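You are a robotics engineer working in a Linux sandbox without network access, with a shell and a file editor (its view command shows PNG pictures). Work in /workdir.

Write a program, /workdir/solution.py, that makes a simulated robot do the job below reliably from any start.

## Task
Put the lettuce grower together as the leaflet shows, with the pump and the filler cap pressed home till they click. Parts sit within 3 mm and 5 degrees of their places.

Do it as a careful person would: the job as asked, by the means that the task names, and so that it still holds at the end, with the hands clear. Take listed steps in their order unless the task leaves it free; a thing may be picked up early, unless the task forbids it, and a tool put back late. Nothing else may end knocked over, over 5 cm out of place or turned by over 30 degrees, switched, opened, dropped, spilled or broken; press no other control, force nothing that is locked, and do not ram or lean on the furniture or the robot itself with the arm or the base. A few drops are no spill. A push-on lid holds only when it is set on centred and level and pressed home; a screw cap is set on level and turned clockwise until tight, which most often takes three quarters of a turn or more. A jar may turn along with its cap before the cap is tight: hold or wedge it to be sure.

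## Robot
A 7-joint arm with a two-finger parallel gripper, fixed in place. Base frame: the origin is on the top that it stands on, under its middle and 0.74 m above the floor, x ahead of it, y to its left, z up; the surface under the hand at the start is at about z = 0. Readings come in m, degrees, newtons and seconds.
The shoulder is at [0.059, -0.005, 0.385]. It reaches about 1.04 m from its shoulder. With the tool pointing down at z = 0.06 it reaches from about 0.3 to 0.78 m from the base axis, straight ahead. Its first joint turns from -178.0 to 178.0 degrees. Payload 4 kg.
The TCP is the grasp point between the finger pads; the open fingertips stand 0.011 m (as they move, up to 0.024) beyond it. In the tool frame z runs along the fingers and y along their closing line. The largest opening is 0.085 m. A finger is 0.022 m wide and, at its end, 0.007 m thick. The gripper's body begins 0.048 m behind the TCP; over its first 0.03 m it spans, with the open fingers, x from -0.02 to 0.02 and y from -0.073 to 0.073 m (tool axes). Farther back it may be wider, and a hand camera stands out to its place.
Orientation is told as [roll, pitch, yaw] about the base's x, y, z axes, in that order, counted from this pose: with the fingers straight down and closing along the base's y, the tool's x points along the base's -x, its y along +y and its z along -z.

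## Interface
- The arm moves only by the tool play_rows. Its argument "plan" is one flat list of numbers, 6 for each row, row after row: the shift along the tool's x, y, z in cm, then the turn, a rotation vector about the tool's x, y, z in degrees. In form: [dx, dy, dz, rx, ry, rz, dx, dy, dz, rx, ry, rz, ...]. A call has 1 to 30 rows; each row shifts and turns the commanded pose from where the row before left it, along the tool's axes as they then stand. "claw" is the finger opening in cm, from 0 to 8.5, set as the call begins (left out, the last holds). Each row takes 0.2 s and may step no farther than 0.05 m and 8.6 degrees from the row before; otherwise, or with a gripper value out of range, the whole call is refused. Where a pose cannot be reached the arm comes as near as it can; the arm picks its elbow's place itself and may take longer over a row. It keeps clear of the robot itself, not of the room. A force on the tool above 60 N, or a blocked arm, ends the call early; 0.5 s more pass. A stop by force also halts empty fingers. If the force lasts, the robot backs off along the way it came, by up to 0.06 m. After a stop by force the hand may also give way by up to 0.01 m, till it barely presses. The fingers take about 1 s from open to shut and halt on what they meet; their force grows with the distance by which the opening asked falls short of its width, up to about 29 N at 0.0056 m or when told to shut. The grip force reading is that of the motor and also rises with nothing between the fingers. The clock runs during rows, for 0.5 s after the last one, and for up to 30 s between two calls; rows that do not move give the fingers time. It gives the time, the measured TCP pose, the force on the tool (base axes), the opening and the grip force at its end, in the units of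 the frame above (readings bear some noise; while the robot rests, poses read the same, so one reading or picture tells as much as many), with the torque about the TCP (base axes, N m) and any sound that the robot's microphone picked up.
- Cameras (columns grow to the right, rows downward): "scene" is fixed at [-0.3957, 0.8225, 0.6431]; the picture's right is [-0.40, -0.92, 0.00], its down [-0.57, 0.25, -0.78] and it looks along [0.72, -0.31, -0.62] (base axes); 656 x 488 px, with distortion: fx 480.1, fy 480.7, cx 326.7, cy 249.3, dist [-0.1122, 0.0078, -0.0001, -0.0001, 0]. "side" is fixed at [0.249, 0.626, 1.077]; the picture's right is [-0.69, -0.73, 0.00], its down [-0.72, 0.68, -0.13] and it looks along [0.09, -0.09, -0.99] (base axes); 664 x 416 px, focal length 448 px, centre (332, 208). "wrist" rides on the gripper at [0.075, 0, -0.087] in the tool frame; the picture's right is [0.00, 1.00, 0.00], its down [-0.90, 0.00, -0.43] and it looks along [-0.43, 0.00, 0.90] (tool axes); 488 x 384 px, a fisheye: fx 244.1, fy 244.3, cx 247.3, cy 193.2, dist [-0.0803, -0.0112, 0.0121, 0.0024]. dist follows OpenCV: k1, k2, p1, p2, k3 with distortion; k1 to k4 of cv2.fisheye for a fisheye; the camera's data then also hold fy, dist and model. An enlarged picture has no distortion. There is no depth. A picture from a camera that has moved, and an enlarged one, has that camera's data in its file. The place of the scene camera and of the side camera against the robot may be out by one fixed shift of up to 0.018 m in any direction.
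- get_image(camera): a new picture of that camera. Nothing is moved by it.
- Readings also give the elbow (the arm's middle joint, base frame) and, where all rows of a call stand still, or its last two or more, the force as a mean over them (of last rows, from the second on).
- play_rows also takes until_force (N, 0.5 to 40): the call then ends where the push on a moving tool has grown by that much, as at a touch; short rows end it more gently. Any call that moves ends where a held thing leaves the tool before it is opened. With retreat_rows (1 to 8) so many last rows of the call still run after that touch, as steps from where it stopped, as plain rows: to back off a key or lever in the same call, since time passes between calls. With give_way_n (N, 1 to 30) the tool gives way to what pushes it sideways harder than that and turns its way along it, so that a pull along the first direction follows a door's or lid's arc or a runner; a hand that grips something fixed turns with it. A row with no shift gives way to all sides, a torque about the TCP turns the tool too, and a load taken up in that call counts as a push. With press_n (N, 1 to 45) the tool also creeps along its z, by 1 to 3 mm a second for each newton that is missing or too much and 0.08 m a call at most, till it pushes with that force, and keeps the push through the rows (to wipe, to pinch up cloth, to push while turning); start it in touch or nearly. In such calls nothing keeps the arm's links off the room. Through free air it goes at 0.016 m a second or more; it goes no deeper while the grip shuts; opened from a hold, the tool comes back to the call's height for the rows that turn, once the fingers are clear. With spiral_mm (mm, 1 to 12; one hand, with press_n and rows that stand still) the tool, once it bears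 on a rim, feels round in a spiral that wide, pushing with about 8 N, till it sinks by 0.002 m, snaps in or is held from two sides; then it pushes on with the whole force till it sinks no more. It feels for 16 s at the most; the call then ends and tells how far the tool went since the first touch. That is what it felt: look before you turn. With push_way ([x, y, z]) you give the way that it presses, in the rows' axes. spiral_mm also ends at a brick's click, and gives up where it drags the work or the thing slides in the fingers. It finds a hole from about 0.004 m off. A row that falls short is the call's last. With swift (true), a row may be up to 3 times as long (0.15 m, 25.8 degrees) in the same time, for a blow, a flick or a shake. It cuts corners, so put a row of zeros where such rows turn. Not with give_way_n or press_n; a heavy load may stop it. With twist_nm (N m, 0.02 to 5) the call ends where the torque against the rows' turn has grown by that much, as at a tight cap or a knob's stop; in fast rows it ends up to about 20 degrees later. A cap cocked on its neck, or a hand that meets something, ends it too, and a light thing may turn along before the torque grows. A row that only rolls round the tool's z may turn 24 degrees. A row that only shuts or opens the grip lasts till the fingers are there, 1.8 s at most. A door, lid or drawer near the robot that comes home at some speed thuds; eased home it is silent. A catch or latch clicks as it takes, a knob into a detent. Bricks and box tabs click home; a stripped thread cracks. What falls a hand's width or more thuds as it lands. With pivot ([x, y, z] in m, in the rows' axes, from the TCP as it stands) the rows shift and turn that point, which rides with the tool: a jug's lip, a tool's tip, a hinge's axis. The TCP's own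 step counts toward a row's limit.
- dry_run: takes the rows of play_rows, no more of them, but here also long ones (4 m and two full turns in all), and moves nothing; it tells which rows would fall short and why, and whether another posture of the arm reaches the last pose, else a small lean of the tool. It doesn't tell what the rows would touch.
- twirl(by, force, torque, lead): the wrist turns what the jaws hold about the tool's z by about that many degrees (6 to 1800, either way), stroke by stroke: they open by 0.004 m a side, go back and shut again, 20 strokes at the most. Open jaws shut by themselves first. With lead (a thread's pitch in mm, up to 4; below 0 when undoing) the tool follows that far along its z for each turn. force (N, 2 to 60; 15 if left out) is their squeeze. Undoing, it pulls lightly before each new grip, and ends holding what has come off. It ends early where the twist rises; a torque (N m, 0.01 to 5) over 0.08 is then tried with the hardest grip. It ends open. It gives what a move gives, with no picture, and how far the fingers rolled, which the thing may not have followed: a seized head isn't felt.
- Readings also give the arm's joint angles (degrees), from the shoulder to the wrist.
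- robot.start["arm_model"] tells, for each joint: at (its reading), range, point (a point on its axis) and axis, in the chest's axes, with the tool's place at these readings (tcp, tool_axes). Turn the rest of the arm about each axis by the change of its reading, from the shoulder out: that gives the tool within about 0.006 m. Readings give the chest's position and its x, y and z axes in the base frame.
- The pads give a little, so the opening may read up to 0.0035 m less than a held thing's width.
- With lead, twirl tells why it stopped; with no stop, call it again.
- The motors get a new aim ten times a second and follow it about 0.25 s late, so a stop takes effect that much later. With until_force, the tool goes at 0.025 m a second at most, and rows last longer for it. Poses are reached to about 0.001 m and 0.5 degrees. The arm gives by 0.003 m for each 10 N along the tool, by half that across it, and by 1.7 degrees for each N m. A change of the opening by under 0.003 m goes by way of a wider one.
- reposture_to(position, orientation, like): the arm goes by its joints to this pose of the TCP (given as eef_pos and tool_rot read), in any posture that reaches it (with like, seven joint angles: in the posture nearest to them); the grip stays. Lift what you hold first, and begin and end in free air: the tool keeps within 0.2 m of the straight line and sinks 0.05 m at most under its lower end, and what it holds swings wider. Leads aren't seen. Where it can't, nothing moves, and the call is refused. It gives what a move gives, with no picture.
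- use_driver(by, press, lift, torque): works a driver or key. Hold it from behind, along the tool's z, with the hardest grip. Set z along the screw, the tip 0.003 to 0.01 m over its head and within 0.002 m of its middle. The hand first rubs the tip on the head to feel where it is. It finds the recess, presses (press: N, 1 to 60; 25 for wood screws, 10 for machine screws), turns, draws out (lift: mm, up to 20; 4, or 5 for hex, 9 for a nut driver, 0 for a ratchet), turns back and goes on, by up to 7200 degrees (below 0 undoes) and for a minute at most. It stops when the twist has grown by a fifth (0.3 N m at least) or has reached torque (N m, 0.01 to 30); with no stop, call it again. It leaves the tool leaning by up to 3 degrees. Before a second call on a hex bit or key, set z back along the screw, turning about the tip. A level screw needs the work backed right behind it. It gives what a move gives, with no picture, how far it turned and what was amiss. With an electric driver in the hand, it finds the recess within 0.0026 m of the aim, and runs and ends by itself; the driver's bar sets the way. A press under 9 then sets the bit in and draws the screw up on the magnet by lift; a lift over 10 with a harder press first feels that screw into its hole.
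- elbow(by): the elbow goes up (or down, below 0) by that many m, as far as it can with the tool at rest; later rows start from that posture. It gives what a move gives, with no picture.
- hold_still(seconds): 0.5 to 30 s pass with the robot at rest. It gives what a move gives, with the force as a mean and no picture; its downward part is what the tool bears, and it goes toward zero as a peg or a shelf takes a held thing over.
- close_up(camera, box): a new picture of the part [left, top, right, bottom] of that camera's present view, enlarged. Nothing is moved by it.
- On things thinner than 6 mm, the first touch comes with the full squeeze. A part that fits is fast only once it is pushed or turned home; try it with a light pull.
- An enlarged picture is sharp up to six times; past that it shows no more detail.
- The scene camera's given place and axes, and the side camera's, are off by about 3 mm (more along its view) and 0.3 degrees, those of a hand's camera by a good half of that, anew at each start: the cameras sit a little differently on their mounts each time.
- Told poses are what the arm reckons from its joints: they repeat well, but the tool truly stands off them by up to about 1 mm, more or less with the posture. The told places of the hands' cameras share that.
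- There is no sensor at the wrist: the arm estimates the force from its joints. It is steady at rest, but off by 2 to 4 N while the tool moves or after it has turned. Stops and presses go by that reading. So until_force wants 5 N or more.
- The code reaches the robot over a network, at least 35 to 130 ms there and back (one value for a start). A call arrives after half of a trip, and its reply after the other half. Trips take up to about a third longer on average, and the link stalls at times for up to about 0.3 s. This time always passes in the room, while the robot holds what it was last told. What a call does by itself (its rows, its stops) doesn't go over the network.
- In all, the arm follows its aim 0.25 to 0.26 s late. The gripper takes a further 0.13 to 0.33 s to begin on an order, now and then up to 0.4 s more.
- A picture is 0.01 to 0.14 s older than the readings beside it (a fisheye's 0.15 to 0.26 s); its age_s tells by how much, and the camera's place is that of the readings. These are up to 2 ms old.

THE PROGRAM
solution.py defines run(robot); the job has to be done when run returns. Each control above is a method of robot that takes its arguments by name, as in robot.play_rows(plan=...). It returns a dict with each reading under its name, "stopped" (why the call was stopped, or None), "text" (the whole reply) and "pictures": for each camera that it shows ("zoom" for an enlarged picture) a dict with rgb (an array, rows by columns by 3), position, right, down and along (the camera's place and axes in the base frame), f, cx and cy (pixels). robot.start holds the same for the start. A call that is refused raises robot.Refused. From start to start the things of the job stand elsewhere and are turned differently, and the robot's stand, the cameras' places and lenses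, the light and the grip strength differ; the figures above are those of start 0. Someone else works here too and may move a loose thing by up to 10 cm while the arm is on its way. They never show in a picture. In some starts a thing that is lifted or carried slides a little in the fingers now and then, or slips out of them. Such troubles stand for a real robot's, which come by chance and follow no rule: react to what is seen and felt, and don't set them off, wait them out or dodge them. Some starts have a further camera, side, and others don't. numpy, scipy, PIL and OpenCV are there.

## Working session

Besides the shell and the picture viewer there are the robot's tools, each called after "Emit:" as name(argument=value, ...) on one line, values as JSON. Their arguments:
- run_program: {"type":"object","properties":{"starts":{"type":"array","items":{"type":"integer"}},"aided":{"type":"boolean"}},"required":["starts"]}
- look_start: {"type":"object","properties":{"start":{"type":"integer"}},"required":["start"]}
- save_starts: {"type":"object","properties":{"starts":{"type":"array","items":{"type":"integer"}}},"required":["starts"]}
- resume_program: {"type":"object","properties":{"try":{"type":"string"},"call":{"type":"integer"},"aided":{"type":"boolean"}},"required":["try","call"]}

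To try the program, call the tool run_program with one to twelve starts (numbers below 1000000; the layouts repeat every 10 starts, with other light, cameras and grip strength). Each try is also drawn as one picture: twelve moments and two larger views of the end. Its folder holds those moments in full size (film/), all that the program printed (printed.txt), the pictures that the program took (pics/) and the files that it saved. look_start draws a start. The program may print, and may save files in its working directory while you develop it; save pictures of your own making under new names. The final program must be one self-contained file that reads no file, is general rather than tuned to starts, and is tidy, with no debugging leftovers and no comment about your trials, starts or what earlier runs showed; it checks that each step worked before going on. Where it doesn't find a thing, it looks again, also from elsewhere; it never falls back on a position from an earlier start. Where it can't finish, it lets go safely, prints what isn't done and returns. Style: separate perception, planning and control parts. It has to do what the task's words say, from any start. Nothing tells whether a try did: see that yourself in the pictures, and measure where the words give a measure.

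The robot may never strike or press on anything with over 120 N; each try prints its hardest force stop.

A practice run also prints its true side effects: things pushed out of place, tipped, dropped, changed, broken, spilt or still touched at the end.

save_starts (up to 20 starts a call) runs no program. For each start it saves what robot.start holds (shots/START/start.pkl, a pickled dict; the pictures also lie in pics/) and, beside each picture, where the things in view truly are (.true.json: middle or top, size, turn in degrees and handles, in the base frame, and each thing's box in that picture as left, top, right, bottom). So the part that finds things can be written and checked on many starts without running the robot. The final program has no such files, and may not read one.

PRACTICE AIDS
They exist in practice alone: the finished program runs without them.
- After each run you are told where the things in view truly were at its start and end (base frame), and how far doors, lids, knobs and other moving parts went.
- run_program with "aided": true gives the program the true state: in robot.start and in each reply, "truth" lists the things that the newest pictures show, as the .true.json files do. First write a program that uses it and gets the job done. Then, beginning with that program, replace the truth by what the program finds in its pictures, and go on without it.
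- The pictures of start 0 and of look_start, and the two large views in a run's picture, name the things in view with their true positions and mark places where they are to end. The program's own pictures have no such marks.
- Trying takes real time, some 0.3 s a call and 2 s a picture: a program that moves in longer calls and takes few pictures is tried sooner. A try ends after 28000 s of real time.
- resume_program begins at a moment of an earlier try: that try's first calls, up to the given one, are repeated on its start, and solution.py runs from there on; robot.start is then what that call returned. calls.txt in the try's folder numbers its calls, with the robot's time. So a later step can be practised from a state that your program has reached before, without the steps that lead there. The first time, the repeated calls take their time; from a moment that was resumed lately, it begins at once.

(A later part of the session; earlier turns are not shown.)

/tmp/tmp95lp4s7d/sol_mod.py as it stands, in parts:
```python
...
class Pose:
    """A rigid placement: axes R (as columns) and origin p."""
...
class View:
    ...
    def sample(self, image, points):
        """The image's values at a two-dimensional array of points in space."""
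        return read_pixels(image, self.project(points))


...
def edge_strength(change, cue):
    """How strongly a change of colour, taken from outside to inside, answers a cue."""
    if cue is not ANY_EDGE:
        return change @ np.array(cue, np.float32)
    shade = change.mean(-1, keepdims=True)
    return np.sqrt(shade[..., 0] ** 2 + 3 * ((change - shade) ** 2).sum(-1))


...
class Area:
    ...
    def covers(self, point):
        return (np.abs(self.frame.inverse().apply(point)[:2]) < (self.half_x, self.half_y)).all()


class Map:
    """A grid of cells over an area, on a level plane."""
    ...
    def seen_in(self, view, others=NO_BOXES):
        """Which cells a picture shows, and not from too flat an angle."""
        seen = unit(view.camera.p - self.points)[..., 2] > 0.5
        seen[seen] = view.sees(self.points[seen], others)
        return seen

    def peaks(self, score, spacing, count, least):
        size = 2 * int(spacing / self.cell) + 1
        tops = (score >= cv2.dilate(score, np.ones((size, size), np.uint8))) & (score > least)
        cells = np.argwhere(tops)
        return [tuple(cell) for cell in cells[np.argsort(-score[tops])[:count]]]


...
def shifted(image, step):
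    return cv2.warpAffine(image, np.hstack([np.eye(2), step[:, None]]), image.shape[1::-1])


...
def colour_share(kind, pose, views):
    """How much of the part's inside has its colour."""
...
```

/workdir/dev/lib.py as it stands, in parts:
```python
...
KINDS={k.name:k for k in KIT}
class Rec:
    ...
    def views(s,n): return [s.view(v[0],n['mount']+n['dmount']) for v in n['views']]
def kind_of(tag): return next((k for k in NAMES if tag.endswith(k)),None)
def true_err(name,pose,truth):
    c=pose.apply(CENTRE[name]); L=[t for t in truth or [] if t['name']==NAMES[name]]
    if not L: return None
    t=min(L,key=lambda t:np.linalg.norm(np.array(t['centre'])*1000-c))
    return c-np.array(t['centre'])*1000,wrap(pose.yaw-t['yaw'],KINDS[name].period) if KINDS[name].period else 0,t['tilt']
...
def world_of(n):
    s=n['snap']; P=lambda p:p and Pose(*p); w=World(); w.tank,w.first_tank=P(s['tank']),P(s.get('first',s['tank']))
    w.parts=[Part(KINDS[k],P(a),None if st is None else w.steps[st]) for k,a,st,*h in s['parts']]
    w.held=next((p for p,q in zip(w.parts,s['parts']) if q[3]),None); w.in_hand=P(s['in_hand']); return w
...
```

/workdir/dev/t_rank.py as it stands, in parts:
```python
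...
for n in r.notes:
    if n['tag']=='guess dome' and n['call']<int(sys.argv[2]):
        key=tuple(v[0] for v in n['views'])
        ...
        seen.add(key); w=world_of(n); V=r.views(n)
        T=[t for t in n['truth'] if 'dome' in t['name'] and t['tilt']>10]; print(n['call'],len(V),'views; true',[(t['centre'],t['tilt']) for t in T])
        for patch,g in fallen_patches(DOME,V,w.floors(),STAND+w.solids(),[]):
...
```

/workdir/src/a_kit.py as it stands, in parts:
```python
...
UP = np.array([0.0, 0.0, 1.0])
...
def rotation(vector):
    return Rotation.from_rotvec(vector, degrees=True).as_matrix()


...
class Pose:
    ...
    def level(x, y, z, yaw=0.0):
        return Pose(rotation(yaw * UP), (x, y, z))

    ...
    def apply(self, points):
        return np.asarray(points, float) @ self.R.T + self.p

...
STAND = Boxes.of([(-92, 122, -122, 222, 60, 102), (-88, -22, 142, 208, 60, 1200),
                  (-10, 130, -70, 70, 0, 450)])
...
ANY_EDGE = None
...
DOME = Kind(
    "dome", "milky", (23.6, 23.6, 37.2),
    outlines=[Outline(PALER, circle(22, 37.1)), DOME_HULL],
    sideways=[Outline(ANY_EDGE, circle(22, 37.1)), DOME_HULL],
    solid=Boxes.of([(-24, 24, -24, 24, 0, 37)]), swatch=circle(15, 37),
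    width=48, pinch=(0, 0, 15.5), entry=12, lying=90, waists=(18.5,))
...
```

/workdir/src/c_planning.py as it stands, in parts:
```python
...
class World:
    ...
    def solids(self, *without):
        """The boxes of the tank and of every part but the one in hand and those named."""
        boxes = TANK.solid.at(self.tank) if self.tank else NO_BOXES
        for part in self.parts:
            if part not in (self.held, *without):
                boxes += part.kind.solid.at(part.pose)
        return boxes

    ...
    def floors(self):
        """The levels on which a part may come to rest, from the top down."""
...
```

```bash
cd /workdir; cat dev/lib.py; cat dev/show.py; cat dev/t_x8.py; cat dev/t_v.py; sed -n 1,215p src/b_perception.py
```

```text
import sys,pickle,time,json
src=''.join(open(f'/workdir/src/{n}.py').read() for n in('a_kit','b_perception','c_planning','d_control'))
import os,tempfile
_d=tempfile.mkdtemp(); open(_d+'/sol_mod.py','w').write(src); sys.path.insert(0,_d)
from sol_mod import *
import sol_mod as S
np.set_printoptions(precision=1,suppress=True,linewidth=160)
def toolpose(pos,rot): return Pose(Rotation.from_euler('xyz',rot,degrees=True).as_matrix()@FINGERS_DOWN,np.array(pos)*1000)
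def oldview(p,mount): return View(p,toolpose(*p['tool'][:2]),p['tool'][2]*1000,mount)
def overlay(view,items,size=488,crop=None):
    im=np.ascontiguousarray(np.asarray(view.picture['rgb'])[...,::-1]); im=np.clip((im/255.)**0.7*255,0,255).astype(np.uint8)
    x0,y0,w=0,0,max(im.shape[:2])
    if crop is not None:
        c=view.project(crop[0]); w=2*crop[1]*view.focal/np.linalg.norm(crop[0]-view.camera.p); x0,y0=c[0]-w/2,c[1]-w/2
    k=size/w
    im=cv2.warpAffine(im,np.array([[k,0,-x0*k],[0,k,-y0*k]]),(size,size),flags=cv2.INTER_CUBIC)
    for it in items:
        outs,pose=it[:2]; others=it[2] if len(it)>2 else NO_BOXES
        for o in outs:
            sp,n,_=silhouette(o,pose,view,others)
            if len(sp)<3: continue
            off,g=find_edges(view,sp,n,o.cue,1.5)
            ok=np.abs(np.nan_to_num(off,nan=99))<np.maximum(1,0.55*np.linalg.norm(g,axis=1))
            for u,gd in zip((view.project(sp)-[x0,y0])*k,ok): cv2.circle(im,tuple(int(round(t)) for t in u),1 if size>300 else 0,(255,255,0) if gd else (255,0,255),-1)
    return im
def mont(T,c=3,out='/workdir/v.png'):
    T=T+[np.zeros_like(T[0])]*(-len(T)%c)
    cv2.imwrite(out,np.vstack([np.hstack(T[i:i+c]) for i in range(0,len(T),c)]))
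def label(im,t): cv2.putText(im,t,(3,14),0,0.45,(0,255,255)); return im
def fmt(s): return f'({s.pose.p[0]:.1f},{s.pose.p[1]:.1f},{s.pose.p[2]:.1f} y{s.pose.yaw:.1f}) s{s.support:.2f} f{s.firmness:.2f} v{s.seen:.2f}'
NAMES={'tank':'grower tank','pump':'water pump','deck':'grow deck','filler cap':'filler cap','basket':'net basket','pod':'seed pod','dome':'clear dome','post':'lamp post','hood':'lamp hood'}
CENTRE={'tank':(0,13,39),'pump':(0,0,24),'deck':(0,0,15),'filler cap':(0,0,8),'basket':(0,0,27.5),'pod':(0,0,31),'dome':(0,0,19),'post':(0,0,110),'hood':(0,31,12.3)}
KINDS={k.name:k for k in KIT}
class Rec:
    def __init__(s,run):
        import glob
        s.dir=sorted(glob.glob(f'/workdir/runs/{run}*'))[0]; s.d=pickle.load(open(s.dir+'/rec.pkl','rb')); s.calls=s.d['calls']; s.notes=s.d['notes']
    def reply(s,i):
        r=dict(s.calls[i][2] if i is not None else s.d['start'])
        if r.get('pictures'): r['pictures']={k:{**p,'rgb':cv2.imdecode(p['rgb'],1)} for k,p in r['pictures'].items()}
        return r
    def view(s,i,mount=None):
        r=s.reply(i); p=list(r['pictures'].values())[0]; p['call']=i
        j=i
        while j>=0 and 'eef_pos' not in s.calls[j][2]: j-=1
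        q=s.calls[j][2] if j>=0 else s.d['start']
        return View(p,toolpose(q['eef_pos'],q['tool_rot']),q['width']*1000,s.mount() if mount is None else mount)
    def mount(s): return [n['mount'] for n in s.notes if 'mount' in n][-1].copy()
    def views(s,n): return [s.view(v[0],n['mount']+n['dmount']) for v in n['views']]
def kind_of(tag): return next((k for k in NAMES if tag.endswith(k)),None)
def true_err(name,pose,truth):
    c=pose.apply(CENTRE[name]); L=[t for t in truth or [] if t['name']==NAMES[name]]
    if not L: return None
    t=min(L,key=lambda t:np.linalg.norm(np.array(t['centre'])*1000-c))
    return c-np.array(t['centre'])*1000,wrap(pose.yaw-t['yaw'],KINDS[name].period) if KINDS[name].period else 0,t['tilt']
def line(n):
    if 'text' in n: return f"{n['call']:4d} {n['tag']}: {n['text']}"
    P=Pose(*n['pose']); o=f"{n['call']:4d} {n['tag']:17s} s{n['q'][0]:.2f} f{n['q'][1]:.2f} v{n['q'][2]:.2f}"
    k=kind_of(n['tag']); e=true_err(k,P,n['truth']) if k else None
    o+=f" err {e[0]} y{e[1]:.1f} tilt {P.tilt:.1f}/{e[2]}" if e else f" at {P.p} y{P.yaw:.1f}"
    if n['was']: o+=f" d {P.p-n['was'][1]}"
    if n['dmount'].any(): o+=f" m {np.array2string(n['dmount'],precision=2)}"
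    return o
def picture(r,n,vi=0,size=340):
    v=r.views(n)[vi]; outs=[Outline(c,p) for c,p in n['outlines']]; P=Pose(*n['pose'])
    pts=P.apply(np.vstack([o.points for o in outs])); R=np.ptp(pts,axis=0).max()
    crop=(pts.mean(0),R*0.9) if v.fisheye and R<100 else None
    return label(overlay(v,[(outs,P,Boxes(*n['others']))],size,crop),f"{n['call']} {n['tag']} {n['q'][0]:.2f}")
def world_of(n):
    s=n['snap']; P=lambda p:p and Pose(*p); w=World(); w.tank,w.first_tank=P(s['tank']),P(s.get('first',s['tank']))
    w.parts=[Part(KINDS[k],P(a),None if st is None else w.steps[st]) for k,a,st,*h in s['parts']]
    w.held=next((p for p,q in zip(w.parts,s['parts']) if q[3]),None); w.in_hand=P(s['in_hand']); return w
S.note=lambda *a,**k:None
from lib import *
import re
r=Rec(sys.argv[1]); pat=sys.argv[2] if len(sys.argv)>2 else '.'
N=[n for n in r.notes if re.search(pat,f"{n['call']} {n['tag']}")]
for n in N: print(line(n))
if len(sys.argv)>3:
    c=int(sys.argv[3]); mont([picture(r,n,vi,min(680,1380//c)) for n in N if 'pose' in n for vi in (range(len(n['views'])) if len(sys.argv)>4 else [0])],c)
print('calls',len(r.calls),'time',[c[2].get('time_s') for c in r.calls if c[2].get('time_s')][-1])
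from lib import *
import re
r=Rec(sys.argv[1]); a,b=int(sys.argv[2]),int(sys.argv[3]); pat=sys.argv[4] if len(sys.argv)>4 else 'found|refind|between|mishap|event|set down|descent'
for n in r.notes:
    if a<=n['call']<=b and re.match(pat,n['tag']):
        if 'pose' in n:
            P=Pose(*n['pose']); k=kind_of(n['tag']); e=true_err(k,P,n['truth'])
            print(f"{n['call']:4d} {n['tag']:13s} s{n['q'][0]:.2f} f{n['q'][1]:.2f} v{n['q'][2]:.2f} at {P.apply(KINDS[k].middle).round().astype(int).tolist()} t{P.tilt:.0f}"+(f" | err {np.linalg.norm(e[0]):.0f} t{e[2]}" if e else ''))
        else: print(n['call'],n['tag'],n['text'][:110])
from lib import *
T=[]
for spec in sys.argv[1:]:
    run,calls=spec.split(':'); r=Rec(run)
    for c in calls.split(','):
        n=[n for n in r.notes if n['call']==int(c) and 'pose' in n][0]; k=KINDS[kind_of(n['tag'])]
        P=Pose(*n['pose']); V=r.views(n); print(run,c,n['tag'],'colour %.2f'%colour_share(k,P,V))
        T.append(label(overlay(V[0],[([Outline(c_,p) for c_,p in n['outlines']],P)],330,(P.apply(k.middle),60)),f"{run[9:]} {c} {n['tag']} {n['q'][0]:.2f}"))
mont(T,4)

# =============================================================================
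# Perception
# =============================================================================

class View:
    """One picture of the wrist camera, with the state of the hand when it was taken."""

    def __init__(self, picture, tool, width, mount):
        self.picture, self.tool, self.width, self.mount = picture, tool, width, mount
        axes = np.stack([picture["right"], picture["down"], picture["along"]], 1)
        self.told = Pose(axes, 1000 * np.asarray(picture["position"]))
        self.focal = picture["f"]
        self.fisheye = picture.get("model") == "fisheye"
        self.rgb = cv2.GaussianBlur(np.asarray(picture["rgb"], np.float32), (0, 0), 0.8)
        self.log = np.log(self.rgb + 25)
        self.blockers = finger_boxes(width).at(tool)
        self.colours = {}

    @property
    def mount_frame(self):
        return Pose(self.tool.R, self.told.p)

    @property
    def camera(self):
        return self.told.nudged(self.mount_frame, self.mount)

    def project(self, points):
        x, y, z = np.moveaxis(self.camera.inverse().apply(points), -1, 0)
        if self.fisheye:
            radius = np.hypot(x, y) + 1e-9
            angle = np.minimum(np.arctan2(radius, z), 1.4)
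            scale = angle * np.polyval([*self.picture["dist"][3::-1], 1], angle ** 2) / radius
        else:
            scale = 1 / np.maximum(z, 1.0)
        return np.stack([self.picture["cx"] - 0.5 + self.focal * x * scale,
                         self.picture["cy"] - 0.5
                         + self.picture.get("fy", self.focal) * y * scale], -1)

    def frames(self, points):
        """Which of the points fall within the picture."""
        pixels = self.project(points)
        size = np.array(self.rgb.shape[1::-1])
        inside = ((pixels > 3) & (pixels < size - 4)).all(-1)
        if self.fisheye:
            inside &= np.linalg.norm(pixels - size / 2, axis=-1) < 0.48 * size.max()
        return inside

    def sees(self, points, others=NO_BOXES):
        seen = self.frames(points)
        seen[seen] = ~(self.blockers + others).hide(self.camera.p, points[seen])
        return seen

    def match(self, colour, points):
        """How well the picture matches a colour at a two-dimensional array of points."""
        if colour not in self.colours:
            self.colours[colour] = colour_map(self, colour)
        return self.sample(self.colours[colour], points)

    def sample(self, image, points):
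        """The image's values at a two-dimensional array of points in space."""
        return read_pixels(image, self.project(points))


def read_pixels(image, pixels):
    pixels = pixels.astype(np.float32)
    return cv2.remap(image, pixels[..., 0], pixels[..., 1], cv2.INTER_LINEAR,
                     borderMode=cv2.BORDER_REPLICATE)


@dataclass(eq=False)
class Sighting:
    """A fitted pose and how well the pictures bear it out."""
    pose: Pose
    support: float = 0.0        # share of the visible outline that lies on an edge
    firmness: float = 0.0       # the same share, for the motion that the edges show least
    seen: float = 0.0           # share of the outline that is in view
    mount: np.ndarray = field(default_factory=lambda: np.zeros(6))

    @property
    def weight(self):
        return (self.support + self.firmness / 2) * ramp(self.seen, -0.1, 0.7)

    def good(self, support=0.6):
        return self.support >= support and self.firmness >= support / 2 and self.seen >= 0.15


def silhouette(outline, pose, view, others):
    """Visible points on an outline's silhouette, their outward normals and their share."""
    eye = view.camera.p
    points = pose.apply(outline.points)
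    if outline.breadth * view.focal < 3 * np.linalg.norm(points[0] - eye):
        return points[:0], points[:0], 0
    sight = unit(points - eye)
    axis = unit(sight.mean(0))
    across = unit(np.cross(axis, view.told.R[:, 0]))
    plane = np.stack([across, np.cross(axis, across)], 1)

    def flatten(things):
        rays = unit(things - eye)
        return rays @ plane / np.maximum(rays @ axis, 0.05)[:, None]

    hull = cv2.convexHull(flatten(points).astype(np.float32), returnPoints=False)[:, 0]
    loop = np.append(hull, hull[0])
    chords = np.linalg.norm(np.diff(sight[loop], axis=0), axis=1)
    arc = np.append(0, np.cumsum(chords + 1e-9))
    count = int(np.clip(arc[-1] * view.focal / 4, 8, 160))
    stations = (np.arange(count) + 0.5) * arc[-1] / count
    side = np.searchsorted(arc, stations) - 1
    start, end = points[loop[side]], points[loop[side + 1]]
    spots = start + (end - start) * ((stations - arc[side]) / np.diff(arc)[side])[:, None]
    normals = unit(np.cross(end - start, spots - eye))
    normals *= -np.sign(normals @ axis)[:, None]
    margin = 2.5 * np.linalg.norm(spots - eye, axis=1, keepdims=True) / min(view.focal, 300)
    seen = view.sees(spots + margin * normals, others) & view.sees(spots - margin * normals, others)
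    for piece in outline.merges_with:
        sides = ConvexHull(flatten(pose.apply(piece.points))).equations
        seen &= (flatten(spots + normals) @ sides[:, :2].T + sides[:, 2] > 0).any(1)
    return spots[seen], normals[seen], count


def edge_strength(change, cue):
    """How strongly a change of colour, taken from outside to inside, answers a cue."""
    if cue is not ANY_EDGE:
        return change @ np.array(cue, np.float32)
    shade = change.mean(-1, keepdims=True)
    return np.sqrt(shade[..., 0] ** 2 + 3 * ((change - shade) ** 2).sum(-1))


def find_edges(view, spots, normals, cue, reach):
    """Looks along the normals for edges.

    Gives their offsets in pixels (nan where there is none) and the rate at which
    each spot's image moves along its normal as the spot moves in space.
    """
    pixels = view.project(spots)
    rates = np.stack([view.project(spots + 0.1 * step) - pixels for step in np.eye(3)], 2) * 10
    along = unit((rates @ np.cross(normals, spots - view.camera.p)[..., None])[..., 0])
    outward = np.stack([along[:, 1], -along[:, 0]], 1)
    gradient = (outward[:, None] @ rates)[:, 0]
    sign = np.sign((gradient * normals).sum(1))[:, None]
    outward, gradient = outward * sign, gradient * sign
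    span = max(2.5, reach * np.median(np.linalg.norm(gradient, axis=1)))
    steps = np.arange(-np.ceil(span) - 1.5, np.ceil(span) + 1.6, 0.5)
    lines = pixels[:, None] + steps[:, None] * outward[:, None]
    profile = sum(read_pixels(view.rgb, lines + shift * along[:, None])
                  for shift in (-1.5, 0, 1.5)) / 3
    profile /= profile.mean(1, keepdims=True) + 25
    strength = edge_strength(profile[:, :-4] - profile[:, 4:], cue)
    steps = steps[2:-2]
    before, peak, after = strength[:, :-2], strength[:, 1:-1], strength[:, 2:]
    merit = np.where((peak >= before) & (peak > after) & (peak > 0.045), peak, 0)
    merit = merit * np.exp(-0.5 * (steps[1:-1] / span) ** 2)
    best = (np.arange(len(spots)), merit.argmax(1))
    curve = np.minimum((before - 2 * peak + after)[best], -1e-6)
    offsets = steps[1:-1][best[1]] + 0.25 * (before - after)[best] / curve
    return np.where(merit[best] > 0, offsets, np.nan), gradient


def twist_rates(gradient, spots, frame):
    """The image motion of the spots for each of a frame's three shifts and three turns."""
    return np.hstack([gradient @ frame.R,
                      np.radians(np.cross(spots - frame.p, gradient) @ frame.R)])


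ON_A_LEVEL = (10, 10, 0, 0, 0, 10)
MOUNT_PLAY = (2.5, 2.5, 2.5, 0.01, 0.01, 0.1)


def fit(outlines, pose, views, play=ON_A_LEVEL, frame=None, others=NO_BOXES,
        reaches=(4, 2.5, 1.5, 1.5), mount_play=(0,) * 6):
    """Moves a pose till its outlines lie on the pictures' edges.

    play tells how far it is expected to shift and turn in the frame, and
    mount_play how far the camera may sit off its told place on the hand.
    """
    frame = frame or pose
    spread = np.array([*play, *mount_play], float)
    free = spread > 0
    stiffness = np.diag(1 / spread[free] ** 2)
    change, fitted = np.zeros(12), pose
    for reach in reaches:
        offsets, rates, slack, total = [], [], [], 0
        for view, outline in itertools.product(views, outlines):
            spots, normals, count = silhouette(outline, fitted, view, others)
            total += count
            if len(spots) < 3:
                continue
            offset, gradient = find_edges(view, spots, normals, outline.cue, reach)
            rate = np.hstack([twist_rates(gradient, spots, frame),
                              -twist_rates(gradient, spots, view.mount_frame)])
            offsets.append(offset - rate[:, 6:] @ change[6:])
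            rates.append(rate[:, free])
            slack.append(np.maximum(1.0, 0.55 * np.linalg.norm(gradient, axis=1)))
        if not offsets:
            return Sighting(pose)
        offsets, rates, slack = np.concatenate(offsets), np.vstack(rates), np.concatenate(slack)
        found, offsets = np.isfinite(offsets), np.nan_to_num(offsets)
        step = np.zeros(free.sum())
        for _ in range(5):
            miss = (offsets - rates @ step) / slack
            weight = found / (1 + (miss / (0.6 * reach)) ** 2) ** 2 / slack ** 2
            step = np.linalg.solve(rates.T @ (rates * weight[:, None]) + stiffness,
                                   rates.T @ (weight * offsets) - stiffness @ change[free])
        change[free] += step
        fitted = pose.nudged(frame, change[:6])
    on_edge = found & (np.abs(offsets - rates @ step) < slack)
    rates = rates / slack[:, None]
    shown = rates[on_edge].T @ rates[on_edge]
    firmness = np.linalg.eigvals(np.linalg.solve(rates.T @ rates + stiffness, shown + stiffness))
    return Sighting(fitted, on_edge.mean(), firmness.real.min(), len(offsets) / total, change[6:])


def twist_grid(*axes):
    """Every combination of six ranges, each given as (limit, step) or as 0."""
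```

```bash
cd /workdir/dev; cat > t_found.py <<'E'
from lib import *
import glob
rows=[]
for d in sorted(glob.glob('/workdir/runs/*/rec.pkl')):
    run=d.split('/')[-2]
    if int(run[:3])<27: continue
    try: r=Rec(run)
    except Exception as e: continue
    for n in r.notes:
        if n['tag'].startswith('found') and 'pose' in n and n['truth']:
            k=kind_of(n['tag'])
            if k=='post': continue
            P=Pose(*n['pose']); e=true_err(k,P,n['truth'])
            try: c=colour_share(KINDS[k],P,r.views(n))
            except Exception: c=-1
            ok=e is not None and np.linalg.norm(e[0])<15
            rows.append((k,ok,n['q'][0],n['q'][1],c,round(P.tilt),run,n['call']))
for k in sorted({r[0] for r in rows}):
    for ok in (True,False):
        L=sorted([r for r in rows if r[0]==k and r[1]==ok and r[2]>=0.4],key=lambda r:r[2])
        print(k,ok,len(L),' '.join(f'{r[2]:.2f}/c{r[4]:.1f}/t{r[5]}' for r in L))
E
time python3 t_found.py
```

```text
basket True 58 0.81/c1.0/t0 0.82/c1.0/t49 0.86/c1.0/t0 0.86/c1.0/t75 0.88/c1.0/t0 0.89/c1.0/t0 0.90/c1.0/t0 0.90/c0.9/t0 0.91/c1.0/t0 0.91/c1.0/t0 0.91/c0.9/t75 0.91/c1.0/t0 0.91/c1.0/t0 0.91/c1.0/t0 0.92/c1.0/t0 0.92/c1.0/t0 0.92/c1.0/t0 0.92/c1.0/t0 0.92/c1.0/t0 0.92/c1.0/t0 0.92/c1.0/t0 0.93/c1.0/t0 0.93/c1.0/t0 0.93/c1.0/t0 0.93/c1.0/t0 0.93/c1.0/t0 0.93/c1.0/t0 0.93/c1.0/t0 0.93/c1.0/t0 0.93/c1.0/t0 0.93/c1.0/t0 0.93/c1.0/t0 0.93/c1.0/t0 0.93/c1.0/t0 0.93/c1.0/t0 0.93/c1.0/t0 0.94/c1.0/t0 0.94/c1.0/t0 0.94/c1.0/t0 0.94/c1.0/t0 0.94/c1.0/t0 0.94/c1.0/t0 0.94/c1.0/t0 0.94/c1.0/t0 0.94/c1.0/t0 0.94/c1.0/t0 0.94/c1.0/t0 0.94/c1.0/t0 0.94/c1.0/t0 0.94/c1.0/t0 0.94/c1.0/t0 0.94/c1.0/t0 0.95/c1.0/t0 0.95/c1.0/t0 0.95/c1.0/t0 0.95/c1.0/t0 0.95/c1.0/t0 0.95/c1.0/t0
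basket False 0 
deck True 22 0.69/c0.9/t45 0.85/c0.7/t46 0.85/c0.7/t46 0.85/c0.7/t46 0.85/c0.8/t46 0.86/c0.8/t46 0.87/c0.7/t46 0.87/c0.8/t46 0.88/c0.8/t46 0.89/c1.0/t0 0.91/c1.0/t0 0.92/c1.0/t0 0.92/c1.0/t2 0.93/c1.0/t9 0.93/c1.0/t0 0.93/c0.9/t0 0.94/c1.0/t7 0.94/c1.0/t0 0.95/c1.0/t0 0.95/c1.0/t0 0.95/c1.0/t0 0.96/c1.0/t0
deck False 0 
dome True 48 0.46/c0.4/t90 0.46/c0.6/t90 0.46/c0.4/t90 0.48/c0.5/t90 0.48/c0.5/t90 0.53/c0.7/t90 0.56/c0.7/t90 0.56/c0.7/t90 0.58/c0.7/t90 0.58/c0.7/t90 0.59/c0.7/t90 0.60/c0.8/t90 0.60/c0.7/t90 0.62/c0.6/t90 0.64/c0.7/t90 0.65/c0.8/t90 0.65/c0.7/t90 0.66/c0.5/t90 0.68/c0.5/t90 0.70/c0.8/t180 0.73/c0.7/t90 0.74/c0.7/t180 0.74/c1.0/t2 0.74/c1.0/t153 0.75/c0.7/t180 0.77/c0.7/t180 0.78/c0.7/t180 0.78/c0.7/t180 0.78/c0.8/t180 0.80/c0.7/t180 0.80/c0.7/t180 0.80/c0.8/t180 0.81/c0.7/t180 0.81/c0.7/t180 0.81/c0.8/t180 0.82/c1.0/t0 0.83/c0.8/t180 0.83/c0.7/t180 0.83/c0.7/t180 0.83/c0.8/t180 0.84/c0.8/t180 0.84/c0.7/t180 0.84/c0.7/t180 0.85/c1.0/t0 0.86/c0.8/t180 0.87/c0.9/t180 0.87/c0.7/t180 0.89/c1.0/t0
dome False 38 0.40/c0.2/t90 0.40/c0.8/t90 0.42/c0.5/t90 0.42/c1.0/t90 0.42/c0.6/t90 0.42/c0.6/t90 0.43/c0.6/t90 0.43/c0.9/t129 0.44/c1.0/t90 0.44/c0.5/t90 0.45/c0.7/t90 0.45/c0.6/t90 0.45/c0.8/t90 0.48/c0.9/t132 0.48/c0.6/t90 0.48/c0.6/t90 0.50/c1.0/t90 0.52/c0.6/t90 0.52/c1.0/t90 0.53/c1.0/t161 0.53/c1.0/t160 0.54/c0.3/t90 0.55/c1.0/t155 0.55/c1.0/t90 0.55/c1.0/t161 0.56/c0.6/t90 0.56/c0.5/t90 0.56/c1.0/t160 0.56/c1.0/t90 0.57/c0.5/t90 0.58/c1.0/t139 0.59/c1.0/t143 0.59/c1.0/t131 0.60/c1.0/t142 0.60/c1.0/t149 0.60/c1.0/t126 0.62/c1.0/t112 0.67/c0.7/t87
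filler cap True 69 0.96/c1.0/t0 0.96/c1.0/t0 0.97/c1.0/t0 0.97/c1.0/t0 0.97/c1.0/t0 0.98/c1.0/t0 0.98/c1.0/t0 0.98/c1.0/t0 0.98/c1.0/t0 0.98/c1.0/t0 0.98/c1.0/t0 0.98/c1.0/t0 0.98/c1.0/t0 0.98/c1.0/t0 0.98/c1.0/t0 0.98/c1.0/t0 0.98/c1.0/t0 0.98/c1.0/t0 0.98/c1.0/t0 0.98/c1.0/t0 0.98/c1.0/t0 0.98/c1.0/t0 0.98/c1.0/t0 0.98/c1.0/t0 0.98/c1.0/t0 0.98/c1.0/t0 0.98/c1.0/t0 0.98/c1.0/t0 0.98/c1.0/t0 0.99/c1.0/t0 0.99/c1.0/t0 0.99/c1.0/t0 0.99/c1.0/t0 0.99/c1.0/t0 0.99/c1.0/t0 0.99/c1.0/t0 0.99/c1.0/t0 0.99/c1.0/t0 0.99/c1.0/t0 0.99/c1.0/t0 0.99/c1.0/t0 0.99/c1.0/t0 0.99/c1.0/t0 1.00/c1.0/t0 1.00/c1.0/t0 1.00/c1.0/t0 1.00/c1.0/t0 1.00/c1.0/t0 1.00/c1.0/t0 1.00/c1.0/t0 1.00/c1.0/t0 1.00/c1.0/t0 1.00/c1.0/t0 1.00/c1.0/t0 1.00/c1.0/t0 1.00/c1.0/t0 1.00/c1.0/t0 1.00/c1.0/t0 1.00/c1.0/t0 1.00/c1.0/t0 1.00/c1.0/t0 1.00/c1.0/t0 1.00/c1.0/t0 1.00/c1.0/t0 1.00/c1.0/t0 1.00/c1.0/t0 1.00/c1.0/t0 1.00/c1.0/t0 1.00/c1.0/t0
filler cap False 0 
hood True 10 0.43/c0.9/t0 0.48/c0.9/t0 0.52/c0.9/t0 0.53/c0.9/t0 0.53/c0.9/t0 0.55/c1.0/t0 0.55/c0.9/t0 0.58/c0.9/t0 0.59/c0.9/t0 0.59/c0.9/t0
hood False 3 0.40/c0.3/t0 0.40/c0.2/t0 0.41/c0.3/t0
pod True 6 0.81/c1.0/t84 0.87/c1.0/t84 0.88/c1.0/t0 0.96/c1.0/t84 1.00/c1.0/t0 1.00/c1.0/t0
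pod False 0 
pump True 25 0.52/c1.0/t0 0.75/c1.0/t17 0.85/c0.7/t90 0.86/c0.9/t180 0.88/c0.9/t180 0.88/c1.0/t0 0.88/c1.0/t0 0.90/c1.0/t0 0.90/c1.0/t0 0.92/c1.0/t0 0.93/c1.0/t0 0.95/c0.4/t90 0.96/c1.0/t0 0.97/c1.0/t0 0.97/c1.0/t0 0.97/c1.0/t0 0.98/c1.0/t0 0.98/c1.0/t0 0.98/c1.0/t0 0.98/c0.8/t180 0.99/c1.0/t0 1.00/c0.8/t180 1.00/c0.8/t180 1.00/c1.0/t1 1.00/c0.8/t180
pump False 12 0.42/c0.0/t90 0.48/c0.2/t26 0.49/c0.1/t162 0.51/c0.2/t167 0.53/c0.9/t9 0.54/c0.0/t159 0.56/c0.0/t159 0.56/c1.0/t16 0.58/c0.0/t57 0.59/c1.0/t28 0.69/c1.0/t10 0.74/c0.7/t166
real	0m18.276s
user	0m15.485s
sys	0m2.038s
```

```bash
cd /workdir/dev; grep -n "def floors" -A14 ../src/c_planning.py; grep -n "def knows" -A8 ../src/c_planning.py; grep -n "^def circle" -A6 ../src/a_kit.py; cat > t_ring.py <<'E'
from lib import *
def ring_patches(kind, views, area, z, others, out=None):
    plane, total, count = Map(area, z, cell=2.5), 0, 6
    for view in views:
        picture = view.sample(view.log, plane.points)
        slopes = np.stack([cv2.Sobel(picture, -1, *order, scale=0.25) for order in ((1, 0), (0, 1))], -1)
        bare = cv2.erode(plane.seen_in(view, others).astype(np.float32), np.ones((3, 3)))
        for angle in range(0, 360, 15):
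            outward, along = rotation(angle * UP)[:2, :2].T.astype(np.float32)
            edges = bare * np.tanh((edge_strength(slopes @ outward, ANY_EDGE) - edge_strength(slopes @ along, ANY_EDGE)).clip(0) / 0.05)
            step = -outward * (kind.size[0]-0.5) / plane.cell
            total, count = total + shifted(edges, step), count + shifted(bare, step)
    sc=total/count
    if out is not None: out.append(sc)
    return [(Pose.level(*plane.points[cell], 0),sc[cell]) for cell in plane.peaks(sc, 20, 6, least=0.1)]
for run in sys.argv[1:]:
  r=Rec(run); seen=set()
  for n in r.notes:
    if n['tag']=='guess dome':
        key=tuple(v[0] for v in n['views'])
        if key in seen: continue
        seen.add(key); w=world_of(n); V=r.views(n)
        T=[t for t in n['truth'] if 'dome' in t['name'] and not any(np.linalg.norm(p.pose.apply(DOME.middle)-np.array(t['centre'])*1000)<15 for p in w.parts if p.kind is DOME)]
        print(run,n['call'],len(V),'views; true',[(t['centre'],t['tilt']) for t in T])
        t0=time.time(); L=[]
        fl=w.floors()
        for i,f in enumerate(fl):
            for p,s in ring_patches(DOME,V,f,f.frame.p[2]+37,STAND+w.solids()):
                if not any(h.covers(p.p) for h in fl[:i]):
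                    d=min([np.linalg.norm(p.p[:2]-np.array(t['centre'][:2])*1000) for t in T],default=999)
                    L.append((s,d))
        print('    ',' '.join(f"{s:.2f}{'*' if d<15 else ''}" for s,d in sorted(L,reverse=True)[:10]),f'{time.time()-t0:.1f}s')
E
python3 t_ring.py 068_start5 068_start30127 068_start12 067_start30127 2>&1 | cut -c1-170
```

```text
231:    def floors(self):
232-        """The levels on which a part may come to rest, from the top down."""
233-        board = self.board()
234-        floors = [Area(self.tank.moved((82 if self.fitted(DECK) else 4) * UP), *TANK.size[:2]), board,
235-                  Area(board.frame.at_height(0), board.half_x + 200, board.half_y + 50)]
236-        if len(self.fitted(DOME)) == KIT[DOME]:
237-            floors.insert(0, Area(self.tank @ Pose(p=(np.mean(HOLES), 0, 123)), 95, 24))
238-        return floors
239-
240-    def free_spots(self, part):
241-        """A few spots on the board, well apart, that have room round them and are easy to reach."""
242-        obstacles = self.obstacles(part) + DECK.solid.at(self.tank @ Pose(p=50 * UP))
243-        board = self.board(margin=-60)
244-        column = Boxes.of([(-25, 25, -25, 25, 0, 120)])
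245-
161:    def knows(self, kind, pose):
162-        """Whether a known part of this kind's colour is where a part at this pose would be."""
163-        return any(np.linalg.norm(part.pose.apply(part.kind.middle) - pose.apply(kind.middle)) < 22
164-                   for part in self.parts if part.kind.colour == kind.colour)
165-
166-    def lose(self, part, spot=None):
167-        """Forgets a part, which may be anywhere from its last pose to a spot where it was missed."""
168-        start = part.pose.p
169-        way = np.zeros(3) if spot is None else spot - start
201:def circle(radius, z, x=0.0):
202-    angle = np.linspace(0, 2 * np.pi, 48, endpoint=False)
203-    return np.stack([x + radius * np.cos(angle), radius * np.sin(angle), np.full(48, z)], 1)
204-
205-
206-def oblong(half_x, half_y, radius, z, x=0.0, y=0.0):
207-    corners = []
068_start5 48 2 views; true [([0.43, 0.363, 0.031], 180)]
     0.89 0.89 0.88 0.82 0.82* 0.78 0.43 0.42 0.39 0.38 2.8s
068_start5 70 4 views; true [([0.43, 0.363, 0.031], 180)]
     0.93 0.92 0.90 0.85* 0.67 0.59 0.48 0.48 0.48 0.46 4.7s
068_start5 88 2 views; true [([0.43, 0.363, 0.031], 180)]
     0.89 0.89 0.87 0.83* 0.79 0.73 0.37 0.36 0.36 0.35 2.2s
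068_start5 107 2 views; true [([0.43, 0.363, 0.031], 180)]
     0.89 0.88 0.85 0.83 0.82* 0.72 0.39 0.39 0.38 0.36 2.1s
068_start5 128 2 views; true [([0.43, 0.363, 0.031], 180)]
     0.88 0.88 0.88 0.83* 0.82 0.72 0.38 0.37 0.36 0.35 2.4s
068_start5 147 2 views; true [([0.43, 0.363, 0.031], 180)]
     0.88 0.88 0.88 0.83 0.83* 0.70 0.40 0.39 0.39 0.36 3.2s
068_start5 169 2 views; true [([0.43, 0.363, 0.031], 180)]
     0.88 0.88 0.87 0.83 0.82* 0.69 0.37 0.36 0.36 0.36 3.3s
068_start5 188 2 views; true [([0.43, 0.363, 0.031], 180)]
     0.88 0.88 0.88 0.83 0.82* 0.73 0.42 0.41 0.36 0.36 3.2s
068_start30127 48 2 views; true [([0.357, 0.372, 0.031], 180)]
     0.89 0.89 0.89 0.87* 0.79 0.79 0.44 0.43 0.43 0.39 3.1s
068_start30127 66 2 views; true [([0.357, 0.372, 0.031], 180)]
     0.88 0.87* 0.80 0.80 0.78 0.70 0.41 0.38 0.37 0.34 3.0s
068_start30127 87 2 views; true [([0.357, 0.372, 0.031], 180)]
     0.89 0.88 0.88 0.88* 0.85 0.72 0.38 0.36 0.36 0.36 3.1s
068_start30127 123 2 views; true [([0.357, 0.372, 0.031], 180)]
     0.89 0.89 0.89 0.87* 0.80 0.80 0.45 0.42 0.37 0.34 3.3s
068_start30127 145 2 views; true [([0.357, 0.372, 0.031], 180)]
     0.89 0.89 0.89 0.86* 0.82 0.79 0.40 0.40 0.37 0.36 3.2s
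068_start30127 167 2 views; true [([0.357, 0.372, 0.031], 180)]
     0.89 0.89 0.89 0.86* 0.81 0.80 0.38 0.37 0.37 0.34 3.1s
068_start30127 282 2 views; true [([0.346, 0.358, 0.031], 180)]
     0.89 0.89 0.88 0.83* 0.81 0.75 0.43 0.43 0.40 0.40 3.1s
068_start30127 323 2 views; true [([0.346, 0.358, 0.031], 180)]
     0.89 0.89 0.88 0.80* 0.80 0.80 0.40 0.39 0.34 0.34 3.3s
068_start30127 341 2 views; true [([0.346, 0.358, 0.031], 180)]
     0.89 0.89 0.89 0.81* 0.81 0.80 0.41 0.40 0.38 0.37 3.4s
068_start30127 359 2 views; true [([0.346, 0.358, 0.031], 180)]
     0.89 0.89 0.89 0.83* 0.82 0.80 0.43 0.37 0.36 0.36 3.3s
068_start30127 377 2 views; true [([0.346, 0.358, 0.031], 180)]
     0.89 0.89 0.89 0.82 0.80* 0.80 0.38 0.37 0.36 0.36 2.8s
068_start30127 395 2 views; true [([0.346, 0.358, 0.031], 180)]
     0.89 0.89 0.89 0.82* 0.81 0.78 0.45 0.39 0.37 0.37 3.6s
068_start30127 416 2 views; true [([0.346, 0.358, 0.031], 180)]
     0.89 0.89 0.88 0.82 0.81* 0.79 0.43 0.39 0.39 0.38 3.5s
068_start12 47 2 views; true [([0.01, 0.545, 0.037], 152)]
     0.88 0.88 0.86 0.72 0.70 0.62* 0.47 0.46 0.44 0.39 3.4s
068_start12 65 2 views; true [([0.01, 0.545, 0.037], 152)]
     0.89 0.76 0.73 0.70 0.67 0.66 0.65 0.39 0.35 0.35 2.8s
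068_start12 103 2 views; true [([0.007, 0.544, 0.036], 157)]
     0.89 0.85 0.85 0.77 0.73 0.71 0.40 0.39 0.34 0.34 2.9s
068_start12 125 2 views; true [([0.007, 0.544, 0.036], 157)]
     0.89 0.85 0.83 0.80 0.72 0.71 0.48 0.35 0.34 0.34 3.0s
068_start12 174 2 views; true [([0.007, 0.544, 0.036], 157)]
     0.89 0.84 0.84 0.78 0.74 0.73 0.45 0.39 0.36 0.36 3.4s
068_start12 195 2 views; true [([0.007, 0.544, 0.036], 157)]
     0.76 0.74 0.73* 0.73 0.72 0.70 0.43 0.41 0.36 0.33 3.1s
068_start12 213 2 views; true [([0.007, 0.544, 0.036], 157)]
     0.82 0.82 0.75* 0.71 0.69 0.69 0.53 0.34 0.34 0.34 3.7s
067_start30127 254 2 views; true [([0.603, 0.353, 0.031], 180)]
     0.86 0.85* 0.69 0.68 0.68 0.65 0.64 0.63 0.62 0.62 3.5s
067_start30127 412 2 views; true [([0.353, 0.411, 0.036], 90)]
     0.89 0.86* 0.77 0.76 0.75 0.72 0.70 0.64 0.62 0.62 3.9s
067_start30127 578 2 views; true [([0.466, 0.407, 0.031], 180)]
     0.89 0.88* 0.85 0.82 0.78 0.74 0.63 0.61 0.58 0.57 4.1s
067_start30127 620 2 views; true [([0.354, 0.408, 0.035], 90)]
     0.89 0.84* 0.80 0.78 0.75 0.72 0.67 0.65 0.62 0.61 3.6s
067_start30127 785 2 views; true [([0.466, 0.408, 0.031], 180)]
     0.89 0.88* 0.84 0.83 0.78 0.76 0.64 0.63 0.61 0.60 3.7s
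067_start30127 827 2 views; true [([0.351, 0.41, 0.035], 90)]
     0.89 0.85* 0.80 0.78 0.76 0.73 0.68 0.65 0.62 0.60 3.5s
```

```bash
cd /workdir/dev; python3 - <<'E'
s=open('t_ring.py').read()
s=s.replace("L.append((s,d))","""near=[q.kind.name for q in w.parts if np.linalg.norm((q.pose.apply(q.kind.middle)-p.p)[:2])<22]
                    L.append((s,d,(near[0][:2] if near else '')+'@%d'%i))""").replace("""{'*' if d<15 else ''}" for s,d in""","""{'*' if d<15 else ''}{k}" for s,d,k in""")
open('t_ring.py','w').write(s)
E
python3 t_ring.py 068_start12 067_start30127 2>&1 | cut -c1-170; python3 t_ring.py 068_start5 | head -6 | cut -c1-170; grep -l "guess dome" ../runs/*/rec.pkl
```

```text
068_start12 47 2 views; true [([0.01, 0.545, 0.037], 152)]
     0.88do@1 0.88do@1 0.86pu@1 0.72@1 0.70@1 0.62*@1 0.47@0 0.46@0 0.44@0 0.39@0 4.0s
068_start12 65 2 views; true [([0.01, 0.545, 0.037], 152)]
     0.89pu@1 0.76do@1 0.73do@1 0.70@1 0.67@1 0.66fi@1 0.65@0 0.39@0 0.35@0 0.35@0 3.3s
068_start12 103 2 views; true [([0.007, 0.544, 0.036], 157)]
     0.89pu@1 0.85fi@1 0.85do@1 0.77do@1 0.73@1 0.71@1 0.40@0 0.39@0 0.34@0 0.34@0 3.4s
068_start12 125 2 views; true [([0.007, 0.544, 0.036], 157)]
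     0.89pu@1 0.85fi@1 0.83do@1 0.80do@1 0.72@1 0.71@1 0.48@0 0.35@0 0.34@0 0.34@0 3.0s
068_start12 174 2 views; true [([0.007, 0.544, 0.036], 157)]
     0.89pu@1 0.84do@1 0.84fi@1 0.78do@1 0.74@1 0.73@1 0.45@0 0.39@0 0.36@0 0.36@0 2.7s
068_start12 195 2 views; true [([0.007, 0.544, 0.036], 157)]
     0.76@1 0.74@1 0.73*@1 0.73@1 0.72@1 0.70@1 0.43@0 0.41@0 0.36@0 0.33@0 3.9s
068_start12 213 2 views; true [([0.007, 0.544, 0.036], 157)]
     0.82@1 0.82pu@1 0.75*@1 0.71do@1 0.69@1 0.69@1 0.53@0 0.34@0 0.34@0 0.34@0 3.4s
067_start30127 254 2 views; true [([0.603, 0.353, 0.031], 180)]
     0.86do@1 0.85*@1 0.69ba@0 0.68ba@0 0.68ba@0 0.65@2 0.64@2 0.63@2 0.62fi@0 0.62@2 3.7s
067_start30127 412 2 views; true [([0.353, 0.411, 0.036], 90)]
     0.89do@1 0.86*@1 0.77@0 0.76fi@0 0.75ba@0 0.72@0 0.70@2 0.64@2 0.62@1 0.62@0 4.3s
067_start30127 578 2 views; true [([0.466, 0.407, 0.031], 180)]
     0.89do@1 0.88*@1 0.85ba@0 0.82ba@0 0.78@0 0.74@0 0.63@2 0.61@2 0.58@1 0.57@0 3.8s
067_start30127 620 2 views; true [([0.354, 0.408, 0.035], 90)]
     0.89do@1 0.84*@1 0.80ba@0 0.78@0 0.75fi@0 0.72@0 0.67@2 0.65@2 0.62@1 0.61@0 3.7s
067_start30127 785 2 views; true [([0.466, 0.408, 0.031], 180)]
     0.89do@1 0.88*@1 0.84ba@0 0.83ba@0 0.78@0 0.76@0 0.64@2 0.63@2 0.61@1 0.60@0 3.8s
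067_start30127 827 2 views; true [([0.351, 0.41, 0.035], 90)]
     0.89do@1 0.85*@1 0.80ba@0 0.78@0 0.76fi@0 0.73@0 0.68@2 0.65@2 0.62@1 0.60@1 5.6s
068_start5 48 2 views; true [([0.43, 0.363, 0.031], 180)]
     0.89do@1 0.89pu@1 0.88do@1 0.82@0 0.82*@1 0.78@1 0.43@0 0.42@0 0.39@0 0.38@0 4.1s
068_start5 70 4 views; true [([0.43, 0.363, 0.031], 180)]
     0.93do@1 0.92do@1 0.90pu@1 0.85*@1 0.67@1 0.59ba@1 0.48@0 0.48@0 0.48@0 0.46@0 7.4s
068_start5 88 2 views; true [([0.43, 0.363, 0.031], 180)]
     0.89pu@1 0.89do@1 0.87do@1 0.83*@1 0.79@0 0.73@1 0.37@0 0.36@0 0.36@0 0.35@0 3.9s
../runs/029_start31/rec.pkl
../runs/029_start32/rec.pkl
../runs/048_start65/rec.pkl
../runs/062_start37135/rec.pkl
../runs/067_start30127/rec.pkl
../runs/068_start12/rec.pkl
../runs/068_start30127/rec.pkl
../runs/068_start5/rec.pkl
```

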